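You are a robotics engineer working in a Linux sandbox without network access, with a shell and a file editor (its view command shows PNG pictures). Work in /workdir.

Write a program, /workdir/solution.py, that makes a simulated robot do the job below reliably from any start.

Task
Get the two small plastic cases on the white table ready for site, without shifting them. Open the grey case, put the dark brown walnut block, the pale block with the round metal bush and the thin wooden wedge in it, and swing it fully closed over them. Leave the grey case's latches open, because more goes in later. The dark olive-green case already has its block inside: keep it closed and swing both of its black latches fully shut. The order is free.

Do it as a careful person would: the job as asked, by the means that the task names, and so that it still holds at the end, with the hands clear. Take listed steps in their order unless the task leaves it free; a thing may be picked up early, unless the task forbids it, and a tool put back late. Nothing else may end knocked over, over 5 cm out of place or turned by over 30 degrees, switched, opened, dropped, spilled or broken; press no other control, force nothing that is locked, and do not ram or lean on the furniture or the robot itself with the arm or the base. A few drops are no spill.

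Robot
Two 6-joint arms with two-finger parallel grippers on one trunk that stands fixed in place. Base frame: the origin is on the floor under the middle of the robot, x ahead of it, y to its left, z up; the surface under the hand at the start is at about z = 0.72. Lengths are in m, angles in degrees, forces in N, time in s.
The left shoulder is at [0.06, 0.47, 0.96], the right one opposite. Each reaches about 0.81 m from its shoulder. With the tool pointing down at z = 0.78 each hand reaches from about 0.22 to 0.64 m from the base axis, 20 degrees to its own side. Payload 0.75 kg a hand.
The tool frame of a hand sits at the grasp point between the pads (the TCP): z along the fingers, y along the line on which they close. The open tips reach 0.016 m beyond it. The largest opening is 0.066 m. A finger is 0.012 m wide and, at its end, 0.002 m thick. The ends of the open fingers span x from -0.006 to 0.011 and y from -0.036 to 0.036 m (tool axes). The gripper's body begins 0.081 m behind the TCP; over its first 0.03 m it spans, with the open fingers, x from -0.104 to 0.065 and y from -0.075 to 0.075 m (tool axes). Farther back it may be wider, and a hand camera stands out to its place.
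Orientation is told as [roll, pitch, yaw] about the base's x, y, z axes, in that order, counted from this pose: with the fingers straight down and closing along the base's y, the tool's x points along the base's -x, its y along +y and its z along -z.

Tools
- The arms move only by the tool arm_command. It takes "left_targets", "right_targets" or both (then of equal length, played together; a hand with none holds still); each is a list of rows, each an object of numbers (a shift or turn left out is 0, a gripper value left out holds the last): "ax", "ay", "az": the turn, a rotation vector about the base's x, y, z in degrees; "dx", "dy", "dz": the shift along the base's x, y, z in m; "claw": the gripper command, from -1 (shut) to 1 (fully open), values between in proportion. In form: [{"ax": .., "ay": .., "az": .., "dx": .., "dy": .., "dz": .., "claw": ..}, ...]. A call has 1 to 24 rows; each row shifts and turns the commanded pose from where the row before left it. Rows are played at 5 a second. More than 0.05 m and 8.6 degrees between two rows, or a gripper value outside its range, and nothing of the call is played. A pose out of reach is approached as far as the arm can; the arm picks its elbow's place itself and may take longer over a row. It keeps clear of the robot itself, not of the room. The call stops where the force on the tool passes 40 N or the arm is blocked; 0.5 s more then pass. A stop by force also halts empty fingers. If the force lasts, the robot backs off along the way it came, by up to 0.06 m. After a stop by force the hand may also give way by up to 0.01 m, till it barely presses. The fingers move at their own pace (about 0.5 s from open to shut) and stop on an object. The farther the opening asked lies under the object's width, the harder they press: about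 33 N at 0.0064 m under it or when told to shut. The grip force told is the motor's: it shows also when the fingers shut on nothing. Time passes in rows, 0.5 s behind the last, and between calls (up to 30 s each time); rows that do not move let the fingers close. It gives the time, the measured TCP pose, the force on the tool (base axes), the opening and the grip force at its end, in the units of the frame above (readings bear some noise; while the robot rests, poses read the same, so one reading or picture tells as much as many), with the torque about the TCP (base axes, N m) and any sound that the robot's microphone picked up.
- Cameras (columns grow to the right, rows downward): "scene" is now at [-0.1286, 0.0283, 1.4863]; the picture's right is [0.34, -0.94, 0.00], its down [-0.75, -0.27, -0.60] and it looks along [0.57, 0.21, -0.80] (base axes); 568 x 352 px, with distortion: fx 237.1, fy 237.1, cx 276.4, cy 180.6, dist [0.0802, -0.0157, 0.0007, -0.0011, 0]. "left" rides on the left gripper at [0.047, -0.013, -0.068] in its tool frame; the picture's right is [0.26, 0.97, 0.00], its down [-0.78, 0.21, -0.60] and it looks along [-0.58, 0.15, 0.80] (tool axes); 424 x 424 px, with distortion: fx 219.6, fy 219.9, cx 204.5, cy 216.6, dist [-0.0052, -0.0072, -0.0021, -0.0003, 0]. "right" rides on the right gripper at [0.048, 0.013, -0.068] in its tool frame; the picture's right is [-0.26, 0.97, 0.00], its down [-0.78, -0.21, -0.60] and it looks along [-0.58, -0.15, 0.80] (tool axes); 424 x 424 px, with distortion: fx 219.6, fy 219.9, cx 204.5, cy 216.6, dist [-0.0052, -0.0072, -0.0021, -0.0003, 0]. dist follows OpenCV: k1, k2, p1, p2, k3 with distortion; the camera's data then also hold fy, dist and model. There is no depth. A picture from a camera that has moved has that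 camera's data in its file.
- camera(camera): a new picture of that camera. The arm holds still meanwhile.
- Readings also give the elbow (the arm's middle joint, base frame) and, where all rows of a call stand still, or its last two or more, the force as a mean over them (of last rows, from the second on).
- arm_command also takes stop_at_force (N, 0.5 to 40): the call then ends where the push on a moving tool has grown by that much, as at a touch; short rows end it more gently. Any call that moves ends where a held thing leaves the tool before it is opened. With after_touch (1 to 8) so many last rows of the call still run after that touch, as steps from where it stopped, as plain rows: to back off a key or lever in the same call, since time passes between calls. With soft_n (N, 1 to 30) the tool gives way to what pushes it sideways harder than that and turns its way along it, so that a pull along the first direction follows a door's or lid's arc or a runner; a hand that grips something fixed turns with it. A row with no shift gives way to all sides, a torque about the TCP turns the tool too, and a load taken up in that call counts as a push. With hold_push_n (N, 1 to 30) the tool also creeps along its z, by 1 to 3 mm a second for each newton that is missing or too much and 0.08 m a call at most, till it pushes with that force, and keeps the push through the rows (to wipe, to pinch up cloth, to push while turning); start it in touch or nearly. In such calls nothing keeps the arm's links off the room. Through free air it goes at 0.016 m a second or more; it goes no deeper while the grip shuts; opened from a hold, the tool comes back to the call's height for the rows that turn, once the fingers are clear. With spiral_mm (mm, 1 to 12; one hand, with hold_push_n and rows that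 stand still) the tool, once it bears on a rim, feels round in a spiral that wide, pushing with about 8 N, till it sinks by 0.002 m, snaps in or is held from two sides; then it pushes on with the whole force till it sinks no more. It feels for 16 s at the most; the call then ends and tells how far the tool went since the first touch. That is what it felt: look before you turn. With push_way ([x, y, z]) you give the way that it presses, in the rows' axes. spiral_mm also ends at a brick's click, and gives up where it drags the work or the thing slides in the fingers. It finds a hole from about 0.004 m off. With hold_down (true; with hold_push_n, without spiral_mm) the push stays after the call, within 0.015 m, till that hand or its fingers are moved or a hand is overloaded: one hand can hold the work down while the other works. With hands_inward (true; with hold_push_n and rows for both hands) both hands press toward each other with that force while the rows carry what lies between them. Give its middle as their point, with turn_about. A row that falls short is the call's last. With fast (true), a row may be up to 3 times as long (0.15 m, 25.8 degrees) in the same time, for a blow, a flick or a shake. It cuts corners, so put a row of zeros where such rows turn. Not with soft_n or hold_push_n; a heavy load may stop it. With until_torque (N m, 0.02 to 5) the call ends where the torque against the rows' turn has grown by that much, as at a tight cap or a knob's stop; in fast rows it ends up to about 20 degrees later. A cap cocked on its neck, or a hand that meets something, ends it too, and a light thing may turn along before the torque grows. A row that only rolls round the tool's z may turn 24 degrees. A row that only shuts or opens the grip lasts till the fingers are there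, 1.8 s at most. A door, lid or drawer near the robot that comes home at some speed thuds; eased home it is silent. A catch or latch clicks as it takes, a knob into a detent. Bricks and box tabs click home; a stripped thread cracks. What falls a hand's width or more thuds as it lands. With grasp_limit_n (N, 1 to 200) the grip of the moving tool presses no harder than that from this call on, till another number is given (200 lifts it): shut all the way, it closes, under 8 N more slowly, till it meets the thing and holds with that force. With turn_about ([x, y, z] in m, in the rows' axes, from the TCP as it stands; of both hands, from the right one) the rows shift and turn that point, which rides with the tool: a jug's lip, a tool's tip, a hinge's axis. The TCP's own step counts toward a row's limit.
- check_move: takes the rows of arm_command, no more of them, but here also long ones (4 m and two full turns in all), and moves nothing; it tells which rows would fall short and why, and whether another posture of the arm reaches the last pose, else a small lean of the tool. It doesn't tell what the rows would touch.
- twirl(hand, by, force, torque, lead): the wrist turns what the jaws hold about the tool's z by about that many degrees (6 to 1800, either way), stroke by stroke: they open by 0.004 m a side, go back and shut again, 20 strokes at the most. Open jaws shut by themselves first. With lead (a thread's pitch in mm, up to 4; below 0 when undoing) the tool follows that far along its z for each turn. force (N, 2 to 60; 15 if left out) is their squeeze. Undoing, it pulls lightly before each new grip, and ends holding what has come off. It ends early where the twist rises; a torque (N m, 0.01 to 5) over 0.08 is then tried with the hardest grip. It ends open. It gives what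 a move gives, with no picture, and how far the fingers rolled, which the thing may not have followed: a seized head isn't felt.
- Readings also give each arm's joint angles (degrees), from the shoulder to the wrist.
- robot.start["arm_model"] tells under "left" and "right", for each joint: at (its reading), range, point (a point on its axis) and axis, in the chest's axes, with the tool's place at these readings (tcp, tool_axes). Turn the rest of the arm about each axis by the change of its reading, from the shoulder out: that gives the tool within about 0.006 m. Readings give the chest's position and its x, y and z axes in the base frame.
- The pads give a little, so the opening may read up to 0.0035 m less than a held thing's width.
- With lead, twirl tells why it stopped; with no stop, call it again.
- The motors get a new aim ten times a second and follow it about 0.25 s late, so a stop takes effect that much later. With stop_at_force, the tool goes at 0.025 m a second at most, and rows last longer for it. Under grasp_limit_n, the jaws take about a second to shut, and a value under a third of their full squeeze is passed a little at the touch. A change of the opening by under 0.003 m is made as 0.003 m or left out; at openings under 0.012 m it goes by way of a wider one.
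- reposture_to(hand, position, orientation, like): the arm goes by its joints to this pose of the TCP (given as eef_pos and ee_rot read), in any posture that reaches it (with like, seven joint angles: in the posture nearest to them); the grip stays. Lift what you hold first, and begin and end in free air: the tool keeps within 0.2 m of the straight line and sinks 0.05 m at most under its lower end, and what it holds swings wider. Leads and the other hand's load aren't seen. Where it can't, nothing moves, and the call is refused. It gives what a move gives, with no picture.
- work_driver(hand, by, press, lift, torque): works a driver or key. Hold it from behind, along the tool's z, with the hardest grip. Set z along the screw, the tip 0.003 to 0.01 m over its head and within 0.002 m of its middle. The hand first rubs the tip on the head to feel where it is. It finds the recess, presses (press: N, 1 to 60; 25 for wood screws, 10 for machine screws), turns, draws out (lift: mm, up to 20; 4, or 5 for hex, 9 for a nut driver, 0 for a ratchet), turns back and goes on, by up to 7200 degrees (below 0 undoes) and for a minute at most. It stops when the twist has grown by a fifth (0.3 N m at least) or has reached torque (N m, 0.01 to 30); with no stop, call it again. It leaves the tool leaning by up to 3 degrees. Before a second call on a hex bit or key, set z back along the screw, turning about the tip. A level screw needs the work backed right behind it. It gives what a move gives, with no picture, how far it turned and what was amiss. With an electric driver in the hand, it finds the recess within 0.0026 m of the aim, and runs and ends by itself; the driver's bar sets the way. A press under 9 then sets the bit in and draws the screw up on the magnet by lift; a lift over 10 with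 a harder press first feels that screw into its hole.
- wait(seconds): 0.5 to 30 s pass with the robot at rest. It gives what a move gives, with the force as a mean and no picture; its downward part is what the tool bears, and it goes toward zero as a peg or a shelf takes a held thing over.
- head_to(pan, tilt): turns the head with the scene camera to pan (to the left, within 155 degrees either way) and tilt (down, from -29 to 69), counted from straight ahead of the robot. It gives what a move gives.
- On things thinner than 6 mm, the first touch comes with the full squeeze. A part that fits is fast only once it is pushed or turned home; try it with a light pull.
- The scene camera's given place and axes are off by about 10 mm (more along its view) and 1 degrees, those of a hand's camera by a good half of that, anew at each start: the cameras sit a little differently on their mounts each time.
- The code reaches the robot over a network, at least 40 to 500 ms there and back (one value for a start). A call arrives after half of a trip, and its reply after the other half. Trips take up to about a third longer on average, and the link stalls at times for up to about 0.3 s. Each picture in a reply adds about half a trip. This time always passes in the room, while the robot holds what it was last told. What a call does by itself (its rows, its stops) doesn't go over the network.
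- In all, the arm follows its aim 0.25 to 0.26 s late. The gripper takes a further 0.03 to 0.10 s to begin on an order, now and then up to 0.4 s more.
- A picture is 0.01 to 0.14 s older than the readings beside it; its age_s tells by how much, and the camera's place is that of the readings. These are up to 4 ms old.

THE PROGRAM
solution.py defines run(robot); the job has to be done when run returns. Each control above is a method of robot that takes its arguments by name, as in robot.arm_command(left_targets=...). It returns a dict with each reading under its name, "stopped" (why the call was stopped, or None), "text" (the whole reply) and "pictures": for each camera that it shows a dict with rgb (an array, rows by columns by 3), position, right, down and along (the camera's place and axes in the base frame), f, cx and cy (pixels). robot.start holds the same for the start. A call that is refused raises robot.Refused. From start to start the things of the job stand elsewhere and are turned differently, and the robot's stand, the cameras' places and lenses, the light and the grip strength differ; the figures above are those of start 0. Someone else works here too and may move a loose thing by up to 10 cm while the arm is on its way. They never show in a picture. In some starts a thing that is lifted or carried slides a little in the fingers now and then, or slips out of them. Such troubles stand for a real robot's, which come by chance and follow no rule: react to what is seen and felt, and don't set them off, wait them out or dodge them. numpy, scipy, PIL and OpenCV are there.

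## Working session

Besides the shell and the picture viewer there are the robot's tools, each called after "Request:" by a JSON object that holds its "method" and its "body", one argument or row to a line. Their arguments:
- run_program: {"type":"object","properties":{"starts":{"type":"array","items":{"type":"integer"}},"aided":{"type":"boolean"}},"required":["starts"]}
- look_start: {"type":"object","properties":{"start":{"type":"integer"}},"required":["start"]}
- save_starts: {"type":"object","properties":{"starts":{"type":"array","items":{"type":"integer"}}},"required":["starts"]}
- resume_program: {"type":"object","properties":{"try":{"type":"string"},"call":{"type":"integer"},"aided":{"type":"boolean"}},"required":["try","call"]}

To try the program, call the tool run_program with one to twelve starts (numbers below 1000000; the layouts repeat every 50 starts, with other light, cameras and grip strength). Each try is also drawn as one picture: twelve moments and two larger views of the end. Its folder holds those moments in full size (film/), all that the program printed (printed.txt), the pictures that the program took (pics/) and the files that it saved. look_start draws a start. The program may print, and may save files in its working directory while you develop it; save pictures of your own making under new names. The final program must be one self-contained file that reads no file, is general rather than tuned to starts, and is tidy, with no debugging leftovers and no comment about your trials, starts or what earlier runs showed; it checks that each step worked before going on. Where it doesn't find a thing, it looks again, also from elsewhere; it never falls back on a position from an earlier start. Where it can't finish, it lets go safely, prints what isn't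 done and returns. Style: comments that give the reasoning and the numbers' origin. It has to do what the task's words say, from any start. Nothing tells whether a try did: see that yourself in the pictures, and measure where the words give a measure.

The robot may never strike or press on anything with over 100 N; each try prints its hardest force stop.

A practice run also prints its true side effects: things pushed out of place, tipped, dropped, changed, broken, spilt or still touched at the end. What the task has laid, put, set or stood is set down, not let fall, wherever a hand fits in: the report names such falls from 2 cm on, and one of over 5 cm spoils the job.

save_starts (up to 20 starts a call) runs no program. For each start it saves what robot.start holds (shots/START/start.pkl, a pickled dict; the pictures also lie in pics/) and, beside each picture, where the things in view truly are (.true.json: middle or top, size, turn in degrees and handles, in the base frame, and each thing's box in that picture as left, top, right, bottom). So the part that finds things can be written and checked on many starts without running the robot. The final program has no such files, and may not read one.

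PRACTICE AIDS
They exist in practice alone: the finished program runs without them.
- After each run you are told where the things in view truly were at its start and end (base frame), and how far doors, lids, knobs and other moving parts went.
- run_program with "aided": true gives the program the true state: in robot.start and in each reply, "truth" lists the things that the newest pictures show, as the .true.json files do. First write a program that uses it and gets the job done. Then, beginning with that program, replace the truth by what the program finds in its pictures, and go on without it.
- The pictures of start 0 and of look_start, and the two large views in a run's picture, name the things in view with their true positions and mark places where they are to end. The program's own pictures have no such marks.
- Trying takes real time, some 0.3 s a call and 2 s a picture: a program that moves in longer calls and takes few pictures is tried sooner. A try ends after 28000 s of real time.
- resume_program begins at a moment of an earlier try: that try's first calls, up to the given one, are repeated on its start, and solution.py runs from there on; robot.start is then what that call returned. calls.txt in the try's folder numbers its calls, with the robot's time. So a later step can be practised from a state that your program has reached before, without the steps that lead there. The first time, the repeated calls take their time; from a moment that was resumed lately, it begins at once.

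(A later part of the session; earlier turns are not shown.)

Request:
{"method": "run_program", "body": {
  "starts": [0,11,7],
  "aided": true
}}

```text
start 0: the program ran to its end; ended at 121 s after 82 calls; force stops 0; side effects: none; picture: runs/015_start0/film.png
truly, at the start (base frame, m): rough walnut block middle [0.409, 0.458, 0.74], turned -28.0 degrees; bushed block middle [0.309, 0.268, 0.741], turned 85.0 degrees; left latch middle [0.374, 0.03, 0.804], turned to 70.0 degrees (shut 0.0, open 70.0); right latch middle [0.374, -0.111, 0.804], turned to 70.0 degrees (shut 0.0, open 70.0); oak wedge middle [0.303, 0.121, 0.729], turned 101.0 degrees; left latch middle [0.364, 0.324, 0.765], turned to 70.0 degrees (shut 0.0, open 70.0); brass bush middle [0.308, 0.268, 0.765], slid to 0.0 (shut 0.0, open 0.016); pull jig case lid middle [0.537, 0.255, 0.815], turned to -0.0 degrees (shut 0.0, open 105.0); hinge jig case lid middle [0.548, -0.04, 0.854], turned to -0.0 degrees (shut 0.0, open 105.0); right latch middle [0.365, 0.183, 0.765], turned to 70.0 degrees (shut 0.0, open 70.0); pull jig case middle [0.519, 0.255, 0.757], turned -90.0 degrees; shop rag middle [0.468, 0.201, 0.721], its own corners [[0.613, 0.09, 0.721], [0.572, 0.345, 0.721], [0.332, 0.31, 0.721], [0.373, 0.054, 0.721]], 100% lying open; hinge jig case middle [0.529, -0.04, 0.776], turned -90.0 degrees; nut driver middle [0.335, 0.629, 0.853], turned 90.0 degrees; battery pack middle [0.712, 0.31, 0.758], turned 90.0 degrees
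truly, at the end (base frame, m): rough walnut block middle [0.409, 0.458, 0.74], turned -28.0 degrees; bushed block middle [0.309, 0.268, 0.741], turned 85.0 degrees; left latch middle [0.374, 0.03, 0.804], turned to 70.0 degrees (shut 0.0, open 70.0); right latch middle [0.374, -0.111, 0.804], turned to 70.0 degrees (shut 0.0, open 70.0); oak wedge middle [0.303, 0.121, 0.729], turned 101.0 degrees; right latch middle [0.365, 0.183, 0.765], turned to 70.0 degrees (shut 0.0, open 70.0); brass bush middle [0.308, 0.268, 0.765], slid to 0.0 (shut 0.0, open 0.016); left latch middle [0.364, 0.324, 0.765], turned to 70.0 degrees (shut 0.0, open 70.0); pull jig case lid middle [0.537, 0.255, 0.815], turned to -0.0 degrees (shut 0.0, open 105.0); shop rag middle [0.468, 0.201, 0.721], its own corners [[0.613, 0.09, 0.721], [0.572, 0.345, 0.721], [0.332, 0.31, 0.721], [0.373, 0.054, 0.721]], 100% lying open; pull jig case middle [0.519, 0.255, 0.757], turned -90.0 degrees; hinge jig case lid middle [0.548, -0.04, 0.854], turned to -0.0 degrees (shut 0.0, open 105.0); hinge jig case middle [0.529, -0.04, 0.776], turned -90.0 degrees; nut driver middle [0.335, 0.629, 0.853], turned 90.0 degrees; battery pack middle [0.712, 0.31, 0.758], turned 90.0 degrees
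truly, parts that move: left latch turns from 0 (shut) to 70 (open) degrees: 70 at the start, 70 to 70 on the way, 70 at the end; right latch turns from 0 (shut) to 70 (open) degrees: 70 at the start, 70 to 70 on the way, 70 at the end; left latch turns from 0 (shut) to 70 (open) degrees: 70 at the start, 70 to 70 on the way, 70 at the end; brass bush slides from 0 (shut) to 16 (open) mm: 0 at the start, 0 to 0 on the way, 0 at the end; pull jig case lid turns from 0 (shut) to 105 (open) degrees: -0 at the start, -0 to -0 on the way, -0 at the end; hinge jig case lid turns from 0 (shut) to 105 (open) degrees: -0 at the start, -0 to -0 on the way, -0 at the end; right latch turns from 0 (shut) to 70 (open) degrees: 70 at the start, 70 to 70 on the way, 70 at the end; clamp screw turns from 0 (shut) to 3600 (open) degrees: 0 at the start, 0 to 0 on the way, 0 at the end

start 11: the program ran to its end; ended at 132 s after 82 calls; force stops 0; side effects: none; picture: runs/015_start11/film.png
truly, at the start (base frame, m): rough walnut block middle [0.388, 0.403, 0.74], turned 32.0 degrees; bushed block middle [0.301, 0.197, 0.741], turned -119.0 degrees; left latch middle [0.374, -0.02, 0.804], turned to 70.0 degrees (shut 0.0, open 70.0); right latch middle [0.374, -0.16, 0.804], turned to 70.0 degrees (shut 0.0, open 70.0); oak wedge middle [0.3, 0.09, 0.729], turned 90.0 degrees; hinge jig case lid middle [0.548, -0.09, 0.854], turned to -0.0 degrees (shut 0.0, open 105.0); left latch middle [0.363, 0.274, 0.765], turned to 70.0 degrees (shut 0.0, open 70.0); brass bush middle [0.301, 0.197, 0.765], slid to 0.0 (shut 0.0, open 0.016); right latch middle [0.364, 0.133, 0.765], turned to 70.0 degrees (shut 0.0, open 70.0); pull jig case lid middle [0.537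, 0.205, 0.815], turned to -0.0 degrees (shut 0.0, open 105.0); hinge jig case middle [0.529, -0.09, 0.776], turned -90.0 degrees; pull jig case middle [0.519, 0.205, 0.757], turned -90.0 degrees; shop rag middle [0.468, 0.151, 0.721], its own corners [[0.613, 0.04, 0.721], [0.572, 0.295, 0.721], [0.332, 0.26, 0.721], [0.373, 0.005, 0.721]], 100% lying open; nut driver middle [0.335, 0.579, 0.853], turned 90.0 degrees
truly, at the end (base frame, m): rough walnut block middle [0.388, 0.403, 0.74], turned 32.0 degrees; bushed block middle [0.301, 0.197, 0.741], turned -119.0 degrees; left latch middle [0.374, -0.02, 0.804], turned to 70.0 degrees (shut 0.0, open 70.0); right latch middle [0.374, -0.16, 0.804], turned to 70.0 degrees (shut 0.0, open 70.0); oak wedge middle [0.3, 0.09, 0.729], turned 90.0 degrees; left latch middle [0.363, 0.274, 0.765], turned to 70.0 degrees (shut 0.0, open 70.0); brass bush middle [0.301, 0.197, 0.765], slid to 0.0 (shut 0.0, open 0.016); pull jig case lid middle [0.537, 0.205, 0.815], turned to -0.0 degrees (shut 0.0, open 105.0); right latch middle [0.364, 0.133, 0.765], turned to 70.0 degrees (shut 0.0, open 70.0); pull jig case middle [0.519, 0.205, 0.757], turned -90.0 degrees; shop rag middle [0.468, 0.151, 0.721], its own corners [[0.613, 0.04, 0.721], [0.572, 0.295, 0.721], [0.332, 0.26, 0.721], [0.373, 0.005, 0.721]], 100% lying open; nut driver middle [0.335, 0.579, 0.853], turned 90.0 degrees; hinge jig case lid middle [0.548, -0.09, 0.854], turned to -0.0 degrees (shut 0.0, open 105.0); battery pack middle [0.712, 0.26, 0.758], turned 90.0 degrees; hinge jig case middle [0.529, -0.09, 0.776], turned -90.0 degrees
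truly, parts that move: left latch turns from 0 (shut) to 70 (open) degrees: 70 at the start, 70 to 70 on the way, 70 at the end; right latch turns from 0 (shut) to 70 (open) degrees: 70 at the start, 70 to 70 on the way, 70 at the end; hinge jig case lid turns from 0 (shut) to 105 (open) degrees: -0 at the start, -0 to -0 on the way, -0 at the end; left latch turns from 0 (shut) to 70 (open) degrees: 70 at the start, 70 to 70 on the way, 70 at the end; brass bush slides from 0 (shut) to 16 (open) mm: 0 at the start, 0 to 0 on the way, 0 at the end; right latch turns from 0 (shut) to 70 (open) degrees: 70 at the start, 70 to 70 on the way, 70 at the end; pull jig case lid turns from 0 (shut) to 105 (open) degrees: -0 at the start, -0 to -0 on the way, -0 at the end; right latch turns from 0 (shut) to 70 (open) degrees: 70 at the start, 70 to 70 on the way, 70 at the end

start 7: the program ran to its end; ended at 126 s after 82 calls; force stops 0; side effects: none; picture: runs/015_start7/film.png
truly, at the start (base frame, m): rough walnut block middle [0.486, 0.345, 0.74], turned -95.0 degrees; bushed block middle [0.353, 0.266, 0.74], turned 3.0 degrees; left latch middle [0.424, -0.07, 0.804], turned to 70.0 degrees (shut 0.0, open 70.0); right latch middle [0.424, -0.21, 0.804], turned to 70.0 degrees (shut 0.0, open 70.0); oak wedge middle [0.35, 0.04, 0.729], turned 90.0 degrees; left latch middle [0.413, 0.224, 0.765], turned to 70.0 degrees (shut 0.0, open 70.0); right latch middle [0.414, 0.083, 0.765], turned to 70.0 degrees (shut 0.0, open 70.0); brass bush middle [0.353, 0.266, 0.765], slid to 0.0 (shut 0.0, open 0.016); pull jig case lid middle [0.587, 0.155, 0.815], turned to -0.0 degrees (shut 0.0, open 105.0); hinge jig case lid middle [0.598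, -0.14, 0.854], turned to -0.0 degrees (shut 0.0, open 105.0); shop rag middle [0.518, 0.101, 0.721], its own corners [[0.664, -0.01, 0.721], [0.622, 0.245, 0.721], [0.382, 0.21, 0.721], [0.423, -0.045, 0.721]], 100% lying open; pull jig case middle [0.569, 0.155, 0.757], turned -90.0 degrees; hinge jig case middle [0.579, -0.14, 0.776], turned -90.0 degrees; nut driver middle [0.385, 0.529, 0.853], turned 90.0 degrees
truly, at the end (base frame, m): rough walnut block middle [0.486, 0.345, 0.74], turned -95.0 degrees; bushed block middle [0.353, 0.266, 0.74], turned 3.0 degrees; left latch middle [0.424, -0.07, 0.804], turned to 70.0 degrees (shut 0.0, open 70.0); right latch middle [0.424, -0.21, 0.804], turned to 70.0 degrees (shut 0.0, open 70.0); oak wedge middle [0.35, 0.04, 0.729], turned 90.0 degrees; left latch middle [0.413, 0.224, 0.765], turned to 70.0 degrees (shut 0.0, open 70.0); brass bush middle [0.353, 0.266, 0.765], slid to 0.0 (shut 0.0, open 0.016); right latch middle [0.414, 0.083, 0.765], turned to 70.0 degrees (shut 0.0, open 70.0); pull jig case lid middle [0.587, 0.155, 0.815], turned to -0.0 degrees (shut 0.0, open 105.0); nut driver middle [0.385, 0.529, 0.853], turned 90.0 degrees; pull jig case middle [0.569, 0.155, 0.757], turned -90.0 degrees; shop rag middle [0.518, 0.101, 0.721], its own corners [[0.664, -0.01, 0.721], [0.622, 0.245, 0.721], [0.382, 0.21, 0.721], [0.423, -0.045, 0.721]], 100% lying open; hinge jig case lid middle [0.598, -0.14, 0.854], turned to -0.0 degrees (shut 0.0, open 105.0); battery pack middle [0.762, 0.21, 0.758], turned 90.0 degrees
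truly, parts that move: left latch turns from 0 (shut) to 70 (open) degrees: 70 at the start, 70 to 70 on the way, 70 at the end; right latch turns from 0 (shut) to 70 (open) degrees: 70 at the start, 70 to 70 on the way, 70 at the end; left latch turns from 0 (shut) to 70 (open) degrees: 70 at the start, 70 to 70 on the way, 70 at the end; right latch turns from 0 (shut) to 70 (open) degrees: 70 at the start, 70 to 70 on the way, 70 at the end; brass bush slides from 0 (shut) to 16 (open) mm: 0 at the start, 0 to 0 on the way, 0 at the end; pull jig case lid turns from 0 (shut) to 105 (open) degrees: -0 at the start, -0 to -0 on the way, -0 at the end; hinge jig case lid turns from 0 (shut) to 105 (open) degrees: -0 at the start, -0 to -0 on the way, -0 at the end
```

```bash
cd /workdir; ls; ls src dev runs; wc -l src/*.py; cat src/10_arm.py
```

```text
dev
pics
runs
shots
solution.py
src
start0
dev:
base0.py
build.py
collect.py
dbg.py
e1.py
kin.py
lib.py
log3.pkl
log4.pkl
m1.png
m2.png
mont.py
mounts.pkl
mounts2.pkl
ov.py
pm.py
sfm.py
sfm0.pkl
summ.py
t1.py
t10.py
t11.py
t2.py
t3.py
t4.py
t5.py
t6.py
t7.py
t8.py
t9.py

runs:
003_start0
004_start0
005_start0
005_start3
006_start0
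006_start11
006_start2
006_start22
006_start3
006_start6
006_start7
006_start8
007_start0
008_start0
009_start0
010_start0
011_start0
012_start0
013_start0
014_start0
015_start0
015_start11
015_start7

src:
10_arm.py
20_view.py
40_calib.py
  162 src/10_arm.py
   89 src/20_view.py
  168 src/40_calib.py
  419 total
import itertools

import cv2
import numpy as np
from scipy.spatial.transform import Rotation

UP = np.array([0.0, 0.0, 1.0])
TOOL_DOWN = np.diag([-1.0, 1.0, -1.0])      # the tool's axes at roll = pitch = yaw = 0
FULL_GAP = 0.066


class Trouble(Exception):
    """A step that did not work; the text says what was seen."""


def turn(vector):
    """Rotation matrix of a rotation vector in radians."""
    return cv2.Rodrigues(np.asarray(vector, float))[0]


def turn_between(a, b):
    """Rotation vector, in radians, that takes the axes a to the axes b."""
    return Rotation.from_matrix(b @ a.T).as_rotvec()


def about(axis, degrees):
    return turn(np.eye(3)["xyz".index(axis)] * np.radians(degrees))


def tool_axes(roll=0.0, pitch=0.0, yaw=0.0):
    return about("z", yaw) @ about("y", pitch) @ about("x", roll) @ TOOL_DOWN


def unit(v):
    return v / np.maximum(np.linalg.norm(v, axis=-1, keepdims=True), 1e-12)


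def cross(a, b):
    """np.cross, without its overhead on small arrays."""
    return a[..., [1, 2, 0]] * b[..., [2, 0, 1]] - a[..., [2, 0, 1]] * b[..., [1, 2, 0]]


# ---------------------------------------------------------------- the arms

class Arm:
    """One arm, worked in true poses.

    The motors' readings differ from the true joint angles by fixed offsets, and the hand's
    camera sits off its nominal mount. Both are found by calibrate(); from then on every pose
    that goes in or out of this class is a true one.
    """

    JOINTS = [0, 1, 3, 4, 5, 6]             # the third entry of the readings is no joint

    def __init__(self, robot, side):
        self.robot, self.side = robot, side
        start = robot.start
        model = start["arm_model"][side]
        chest, chest_axes = np.array(start["chest position"]), np.array(start["chest axes"])
        self.at = np.radians(model["at"])[self.JOINTS]
        self.limits = np.radians(model["range"])[self.JOINTS]
        self.points = chest + np.array(model["point"])[self.JOINTS] @ chest_axes
        self.axes = unit(np.array(model["axis"])[self.JOINTS] @ chest_axes)
        self.tcp = chest + np.array(model["tcp"]) @ chest_axes
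        self.tool = Rotation.from_matrix((np.array(model["tool_axes"]) @ chest_axes).T).as_matrix()
        self.offsets = np.zeros(6)
        self.note(start)
        self.command = self.read
        place, axes = camera_pose(start["pictures"][side])
        self.nominal_mount = (self.read[1].T @ (place - self.read[0]), self.read[1].T @ axes)
        self.mount = self.nominal_mount

    def forward(self, q):
        """Tool place and axes, and each joint's point and axis, at the joint angles q."""
        axes, shift, points, ways = np.eye(3), np.zeros(3), [], []
        for point, axis, angle in zip(self.points, self.axes, q - self.at):
            points.append(axes @ point + shift)
            ways.append(axes @ axis)
            axes = axes @ turn(axis * angle)
            shift = points[-1] - axes @ point
        return axes @ self.tcp + shift, axes @ self.tool, np.array(points), np.array(ways)

    def inverse(self, place, axes, q):
        """Joint angles near q for a tool pose (damped Newton steps), and whether they reach it."""
        q = q.copy()
        for _ in range(40):
            p, r, points, ways = self.forward(q)
            error = np.r_[place - p, 0.2 * turn_between(r, axes)]
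            if np.abs(error).max() < 1e-5:
                return q, True
            jacobian = np.r_[cross(ways, p - points).T, 0.2 * ways.T]
            step = np.linalg.solve(jacobian.T @ jacobian + 1e-6 * np.eye(6), jacobian.T @ error)
            q += step * min(1.0, 0.3 / np.abs(step).max())
        return q, False

    def note(self, reply):
        """Take the readings of a reply."""
        self.reply = reply
        self.read = (np.array(reply[self.side + "_eef_pos"]), tool_axes(*reply[self.side + "_ee_rot"]))
        rounded = np.radians(reply[self.side + "_joint angles"])[self.JOINTS]
        self.q = self.polish(*self.read, rounded)
        self.gap = reply[self.side + "_finger_gap"]
        self.force = np.array(reply[self.side + "_wrist_force"])

    def polish(self, place, axes, q):
        """The angles are told to 0.1 degree only; the pose is finer, except near a singularity."""
        finer, reached = self.inverse(place, axes, q)
        return finer if reached and np.abs(finer - q).max() < 0.1 else q

    @property
    def pose(self):
        return self.forward(self.q + self.offsets)[:2]

    @property
    def aim(self):
        """The true pose that the present command stands for; the soft joints trail it."""
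        return self.forward(self.inverse(*self.command, self.q)[0] + self.offsets)[:2]

    def solve(self, pose, q=None):
        """True joint angles for a pose, or None if it is out of reach or at a joint's end."""
        q, reached = self.inverse(*pose, self.q + self.offsets if q is None else q)
        room = np.minimum(q - self.offsets - self.limits[:, 0], self.limits[:, 1] - q + self.offsets)
        return q if reached and room.min() > 0.03 else None

    def send(self, rows, **options):
        reply = self.robot.arm_command(**{self.side + "_targets": rows}, **options)
        self.note(reply)
        return reply["stopped"]

    def move(self, *poses, pace=0.03, claw=None, rest=0, **options):
        """Aim the tool through these poses, by at most pace (m) a row. Returns why it stopped, or None."""
        rows, commands, last, q = [], [self.command], self.aim, None
        for pose in poses:
            shift, spin = pose[0] - last[0], turn_between(last[1], pose[1])
            # A row may turn 8.6 degrees; slow rows turn less, as if on an arm of 0.25 m.
            count = int(np.ceil(max(np.linalg.norm(shift) / pace, np.linalg.norm(spin) / min(0.13, 4 * pace), 1e-3)))
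            for k in range(1, count + 1):
                q = self.solve((last[0] + shift * k / count, turn(spin * k / count) @ last[1]), q)
                if q is None:
                    raise Trouble(f"the {self.side} arm can't reach {pose[0].round(3)}")
                commands.append(self.forward(q - self.offsets)[:2])
            last = pose
        commands += commands[-1:] * rest
        for a, b in zip(commands, commands[1:]):
            values = np.r_[b[0] - a[0], np.degrees(turn_between(a[1], b[1]))]
            rows.append(dict(zip(("dx", "dy", "dz", "ax", "ay", "az"), values.tolist())))
            if claw is not None:
                rows[-1]["claw"] = claw
        for first in range(0, len(rows), 24):
            stopped = self.send(rows[first:first + 24], **options)
            if stopped:
                self.command = self.read        # after a stop the robot goes on from where it stands
                return stopped
        self.command = commands[-1]
        return None

    def nudge(self, shift, **options):
        place, axes = self.aim
        return self.move((place + shift, axes), **options)

    def grip(self, gap, **options):
        self.send([{"claw": 2 * gap / FULL_GAP - 1}] * 3, **options)
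```

```bash
cd /workdir; cat src/20_view.py src/40_calib.py; cat dev/build.py dev/dbg.py
```

```text
# ---------------------------------------------------------------- pictures

# Corners of a hull round one shut finger (tool frame), as measured in the hand's own pictures.
FINGER_HULL = np.array([[0.010, 0, 0.017], [-0.003, -0.001, 0.016], [0.023, 0.025, -0.045], [0.023, 0.045, -0.045],
                        [0.028, -0.001, -0.052], [-0.020, -0.001, -0.06], [-0.025, 0.04, -0.065], [-0.01, -0.001, -0.08]])


def camera_pose(picture):
    """Place of a picture's camera and its axes (columns: right, down, along), as told."""
    axes = np.array([picture["right"], picture["down"], picture["along"]]).T
    return np.array(picture["position"], float), Rotation.from_matrix(axes).as_matrix()


class View:
    """A picture of a hand's camera together with the pose that it was taken from."""

    def __init__(self, arm, picture):
        self.arm, self.gap = arm, arm.gap
        self.rgb = np.ascontiguousarray(picture["rgb"], np.uint8)
        self.height, self.width = self.rgb.shape[:2]
        self.focal = np.array([picture["f"], picture.get("fy", picture["f"])])
        self.centre = np.array([picture["cx"], picture["cy"]])
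        self.dist = np.array(picture.get("dist", np.zeros(5)), float)
        # The told camera pose is fresher than the last move's readings, so take the joints from it.
        place, axes = camera_pose(picture)
        tool = axes @ arm.nominal_mount[1].T
        self.q = arm.polish(place - tool @ arm.nominal_mount[0], tool, arm.q)
        self.locate()
        # The square root evens out the contrast between black plastic and the white table.
        self.image = cv2.GaussianBlur(np.sqrt(self.rgb.astype(np.float32) / 255), (0, 0), 0.7)

    def locate(self):
        """Work out the camera's true pose from the arm's present calibration."""
        self.tcp, self.tool, self.joint_points, self.joint_axes = self.arm.forward(self.q + self.arm.offsets)
        self.place = self.tcp + self.tool @ self.arm.mount[0]
        self.axes = self.tool @ self.arm.mount[1]
        self._clear = None

    @property
    def clear(self):
        """Mask of the pixels that the hand's own fingers leave free."""
        if self._clear is None:
            mask = np.ones((self.height, self.width), np.uint8)
            for side in (1, -1):
                finger = (FINGER_HULL + [0, self.gap / 2, 0]) * [1, side, 1]
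                outline = self.project(self.tcp + finger @ self.tool.T).round().astype(np.int32)
                cv2.fillConvexPoly(mask, cv2.convexHull(outline), 0)
            self._clear = mask
        return self._clear

    def pixels(self, local):
        """Pixels of points in the camera's frame; far outside the picture for points behind it."""
        z = np.maximum(local[..., 2], 1e-4)
        x, y = np.clip(local[..., 0] / z, -1.8, 1.8), np.clip(local[..., 1] / z, -1.8, 1.8)
        k1, k2, p1, p2, k3 = self.dist
        rr = x * x + y * y
        radial = 1 + rr * (k1 + rr * (k2 + rr * k3))
        bent = np.stack([x * radial + 2 * p1 * x * y + p2 * (rr + 2 * x * x),
                         y * radial + 2 * p2 * x * y + p1 * (rr + 2 * y * y)], -1)
        return bent * self.focal + self.centre

    def project(self, points):
        return self.pixels((points - self.place) @ self.axes)

    def local_rays(self, pixels):
        """Directions (z = 1) of pixels in the camera's frame."""
        matrix = np.array([[self.focal[0], 0, self.centre[0]], [0, self.focal[1], self.centre[1]], [0, 0, 1]])
        flat = cv2.undistortPoints(np.asarray(pixels, float).reshape(-1, 1, 2), matrix, self.dist)
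        return np.c_[flat.reshape(-1, 2), np.ones(len(flat))]

    def on_level(self, pixels, z):
        """Where the pixels' rays meet the height z."""
        rays = self.local_rays(pixels) @ self.axes.T
        return self.place + rays * ((z - self.place[2]) / np.minimum(rays[:, 2], -1e-3))[:, None]

    def inside(self, pixels, border=3):
        return ((pixels[..., 0] > border) & (pixels[..., 0] < self.width - 1 - border)
                & (pixels[..., 1] > border) & (pixels[..., 1] < self.height - 1 - border))


def sample(image, pixels):
    """Bilinear values of an image at an array of pixels of any shape."""
    flat = np.asarray(pixels, np.float32).reshape(-1, 2)
    count = len(flat)
    flat = np.pad(flat, ((0, 512 - count % 512), (0, 0))).reshape(-1, 512, 2)   # remap wants a 2D map
    values = cv2.remap(image, flat, None, cv2.INTER_LINEAR, borderMode=cv2.BORDER_REPLICATE)
    return values.reshape(-1, *image.shape[2:])[:count].reshape(*pixels.shape[:-1], *image.shape[2:])


# ---------------------------------------------------------------- calibration

# An open finger's outline as its camera sees it (tool frame): outer ridge, tip edge, inner edge.
FINGER_OUTLINE = np.array([[0.0142, 0.0447, -0.012], [0.0084, 0.0334, 0.0152],
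                           [-0.0007, 0.0326, 0.0135], [-0.012, 0.0355, -0.02]])


def fit_mount(arm, views):
    """Find where the camera sits from the outline of the open fingers; returns the fit's weights.

    The fingers are the one thing that stays dark in the same pixels of all views.
    """
    light = np.percentile([view.rgb.mean(2) for view in views], 80, axis=0).astype(np.float32)
    light = cv2.resize(light, None, fx=3, fy=3, interpolation=cv2.INTER_CUBIC)
    dark = cv2.morphologyEx((light < 70).astype(np.uint8), cv2.MORPH_OPEN, np.ones((9, 9)))
    _, labels = cv2.connectedComponents(1 - dark)
    room = (labels == np.argmax(np.bincount(labels[labels > 0]))).astype(np.uint8)     # fills the fingers' windows
    distance = cv2.distanceTransform(room, cv2.DIST_L2, 5) - cv2.distanceTransform(1 - room, cv2.DIST_L2, 5)
    distance = cv2.GaussianBlur(distance, (0, 0), 1.5) / 3
    ridge, near, far, inner = FINGER_OUTLINE
    points = np.r_[np.linspace(ridge, near, 12)[:-1], np.linspace(near, far, 6)[1:-1], np.linspace(far, inner, 12)[1:]]
    points = np.r_[points, points * [1, -1, 1]]

    def mount(change):
        return arm.nominal_mount[0] + change[:3], turn(change[3:]) @ arm.nominal_mount[1]

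    def misses(change):
        place, axes = mount(change)
        return sample(distance, views[0].pixels((points - place) @ axes) * 3 + 1)

    # The task puts a hand camera's error at a good half of 10 mm and 1 degree.
    loose, change = np.diag([0.006 ** -2] * 3 + [0.01 ** -2] * 3), np.zeros(6)
    for tolerance in (20, 20, 10, 10, 5, 5, 2, 2, 1, 1, 1, 1):
        miss = misses(change)
        slopes = np.array([misses(change + step) - misses(change - step) for step in 3e-4 * np.eye(6)]).T / 6e-4
        weight = 1 / (1 + (miss / tolerance) ** 2) / 0.75 ** 2
        normal = slopes.T @ (weight[:, None] * slopes) + loose
        change -= np.linalg.solve(normal, slopes.T @ (weight * miss) + loose @ change)
    if np.median(np.abs(misses(change))) > 0.6:
        arm.mount = arm.nominal_mount
        return loose
    arm.mount = mount(change)
    return np.linalg.inv(np.linalg.inv(normal) + np.diag([0.0002 ** 2] * 3 + [0.003 ** 2] * 3))


def feature_tracks(views):
    """Spots that show in three or more views, each as a list of (view's index, ray)."""
    sift = cv2.SIFT_create(contrastThreshold=0.008, enable_precise_upscale=True)
    rays, looks = [], []
    for view in views:
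        grey = (255 * np.sqrt(cv2.cvtColor(view.rgb, cv2.COLOR_RGB2GRAY) / 255)).astype(np.uint8)
        clear = cv2.erode(view.clear, np.ones((5, 5), np.uint8))
        spots, look = sift.detectAndCompute(grey, clear)
        if len(spots) < 2:
            rays.append(np.zeros((0, 3)))
            looks.append(None)
            continue
        rays.append(view.local_rays([s.pt for s in spots]))
        looks.append(np.sqrt(look / look.sum(1, keepdims=True)))
    parent = {}

    def root(key):
        while parent.setdefault(key, key) != key:
            key = parent[key]
        return key

    matcher = cv2.BFMatcher()
    for a, b in itertools.combinations([k for k, look in enumerate(looks) if look is not None], 2):
        pairs = np.array([(m.queryIdx, m.trainIdx) for m, n in matcher.knnMatch(looks[a], looks[b], k=2)
                          if m.distance < 0.78 * n.distance])
        if len(pairs) < 12:
            continue
        _, fits = cv2.findEssentialMat(rays[a][pairs[:, 0], :2], rays[b][pairs[:, 1], :2], np.eye(3),
                                       cv2.RANSAC, 0.999, 1.0 / views[a].focal[0])
        if fits is not None and fits.sum() >= 12:
            for i, j in pairs[fits.ravel() > 0]:
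                parent[root((a, i))] = root((b, j))
    groups = {}
    for key in list(parent):
        groups.setdefault(root(key), []).append(key)
    return [[(k, rays[k][i]) for k, i in group] for group in groups.values()
            if len(group) >= 3 and len({k for k, _ in group}) == len(group)]


def adjust_bundle(arms, views, mount_weights):
    """Fit each arm's joint offsets and camera mount so that the tracked spots' rays meet.

    The mounts start from what the fingers told, and mount_weights says how firmly. Each view also
    gets a little play of its own, for the readings' rounding. Returns the share of rays that fit
    within a pixel and, for each arm, how far (m) a fingertip may still be off.
    """
    tracks = feature_tracks(views)
    if len(tracks) < 30:
        return 0.0, [1.0] * len(arms)
    which = np.array([k for track in tracks for k, _ in track])
    spot = np.array([n for n, track in enumerate(tracks) for _ in track])
    seen = np.array([ray for track in tracks for _, ray in track])
    count, shared, focal = len(views), 12 * len(arms), views[0].focal[0]
    first_mounts = [arm.mount for arm in arms]
    prior = np.zeros((shared + 6 * count,) * 2)
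    for n, weight in enumerate(mount_weights):
        prior[12 * n:12 * n + 6, 12 * n:12 * n + 6] = np.diag(1 / np.radians([1.2, 1.2, 1.2, 3, 3, 3]) ** 2)
        prior[12 * n + 6:12 * n + 12, 12 * n + 6:12 * n + 12] = weight
    prior[shared:, shared:] = np.diag(np.tile([0.0003 ** -2] * 3 + [0.0007 ** -2] * 3, count))
    state = np.zeros(len(prior))

    def cameras():
        for n, arm in enumerate(arms):
            own = state[12 * n:12 * n + 12]
            arm.offsets = own[:6].copy()
            arm.mount = (first_mounts[n][0] + own[6:9], turn(own[9:]) @ first_mounts[n][1])
        effect = np.c_[np.zeros((6 * count, shared)), np.eye(6 * count)]
        for k, view in enumerate(views):
            view.locate()
            block = effect[6 * k:6 * k + 6, 12 * arms.index(view.arm):]
            block[:3, :6] = cross(view.joint_axes, view.place - view.joint_points).T
            block[3:, :6] = view.joint_axes.T
            block[:3, 6:9] = block[3:, 9:12] = view.tool
        play = state[shared:].reshape(-1, 6)
        return (np.array([v.place + p[:3] for v, p in zip(views, play)])[which],
                np.array([turn(p[3:]) @ v.axes for v, p in zip(views, play)])[which], effect)

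    def total(index, values, length):
        out = np.zeros((length,) + values.shape[1:])
        np.add.at(out, index, values)
        return out

    for tolerance in (20, 8, 3, 1, 0.6):        # pixels; it narrows as the fit closes in
        places, axes, _ = cameras()
        ways = unit(np.einsum("nij,nj->ni", axes, seen))
        across = np.eye(3) - ways[:, :, None] * ways[:, None, :]
        points = np.linalg.solve(total(spot, across, len(tracks)) + 1e-9 * np.eye(3),
                                 total(spot, across @ places[:, :, None], len(tracks)))[:, :, 0]
        for _ in range(5):
            places, axes, effect = cameras()
            reach = points[spot] - places
            local = np.einsum("ni,nij->nj", reach, axes)
            depth = np.maximum(local[:, 2], 0.05)
            miss = (local[:, :2] / depth[:, None] - seen[:, :2]) * focal
            size = np.linalg.norm(miss, axis=1)
            weight = (local[:, 2] > 0.05) / (1 + (size / tolerance) ** 2) / 0.4 ** 2
            lens = np.concatenate([np.broadcast_to(np.eye(2), (len(miss), 2, 2)),
                                   -local[:, :2, None] / depth[:, None, None]], 2) * (focal / depth)[:, None, None]
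            by_point = lens @ axes.transpose(0, 2, 1)
            by_camera = np.concatenate([-by_point, cross(by_point, reach[:, None, :])], 2)
            point_t, camera_t = (weight[:, None, None] * j.transpose(0, 2, 1) for j in (by_point, by_camera))
            # The spots are taken out of the normal equations (Schur complement).
            own = total(spot, point_t @ by_point, len(tracks))
            own = np.linalg.inv(own + np.eye(3) * (1 + 1e-6 * np.trace(own, axis1=1, axis2=2))[:, None, None])
            pull = total(spot, point_t @ miss[:, :, None], len(tracks))
            link = total(spot * count + which, camera_t @ by_point, len(tracks) * count).reshape(-1, 6 * count, 3)
            normal = -np.einsum("pij,pkj->ik", link @ own, link, optimize=True)
            for k, block in enumerate(total(which, camera_t @ by_camera, count)):
                normal[6 * k:6 * k + 6, 6 * k:6 * k + 6] += block
            slope = total(which, camera_t @ miss[:, :, None], count).ravel() - (link @ own @ pull).sum(0).ravel()
            normal = effect.T @ normal @ effect + prior
            step = -np.linalg.solve(normal, effect.T @ slope + prior @ state)
            state += step
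            points -= (own @ (pull + link.transpose(0, 2, 1) @ (effect @ step)[:, None]))[:, :, 0]
    cameras()
    spread, doubts = np.linalg.inv(normal), []
    for n, arm in enumerate(arms):
        view = next(v for v in views if v.arm is arm)
        lever = cross(view.joint_axes, view.tcp - view.joint_points).T
        doubts.append(float(np.sqrt(np.trace(lever @ spread[12 * n:12 * n + 6, 12 * n:12 * n + 6] @ lever.T))))
    return float(np.mean(size < 1)), doubts
import glob,sys
parts=[open(f).read() for f in sorted(glob.glob('/workdir/src/*.py'))]
parts+=[open(f).read() for f in sys.argv[1:]]
open('/workdir/solution.py','w').write(''.join(parts))

import pickle,time
np.set_printoptions(suppress=True,linewidth=200)
class Shim:
    def __init__(x,robot,s): x.start=pickle.load(open(f'/workdir/shots/{s}/start.pkl','rb'))
def extra(a): print([l for l in a.reply['text'].split('\n') if not l.startswith(('left','right','chest','clock','head','stops'))])
def setup0(robot,s=0):
    M=pickle.load(open('/workdir/dev/mounts2.pkl','rb'))
    out=[]
    for h in ('left','right'):
        a=Arm(Shim(robot,s),h); a.robot=robot; a.note(robot.start); a.command=a.read; a.mount=M[s,h][0]; a.offsets=M[s,h][3]; out.append(a)
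    return out
def show(a,tag,target=None):
    p,R=a.pose; e=(p-(target or a.aim)[0])*1000; r=np.degrees(turn_between((target or a.aim)[1],R))
    snd=[k for k in a.reply if 'sound' in k or 'heard' in k]
    print(tag,'t',a.reply['clock'],p.round(4),'err',e.round(1),r.round(1),'F',a.force,'gap',a.gap,(a.reply['stopped'] or '')[:70],*[a.reply[k] for k in snd])
def tr(robot,cam='scene',names=('pull',)):
    o=robot.camera(camera=cam); T=o['truth']; T=T['things'] if isinstance(T,dict) else T
    print('   ',' | '.join(f"{t['name'][:5]+t['name'][-4:]} "+(f"{t['now']}" if 'now' in t else f"{t.get('centre',t)} {t.get('yaw')} {t.get('tilt')}") for t in T if any(n in t['name'] for n in names)))
    return T
def tip_pose(point,axes,tip=(0.004,0,0.016)):
    return np.array(point)-axes@np.array(tip),axes
def settle(a,pose,n=5,tol=0.001,tag='  settle'):
    for _ in range(n):
        p,R=a.pose; e=pose[0]-p; r=turn_between(R,pose[1])
        if np.abs(e).max()<tol: break
        c,C=a.aim; a.move((c+e,turn(r)@C),rest=2); show(a,tag,pose)
```

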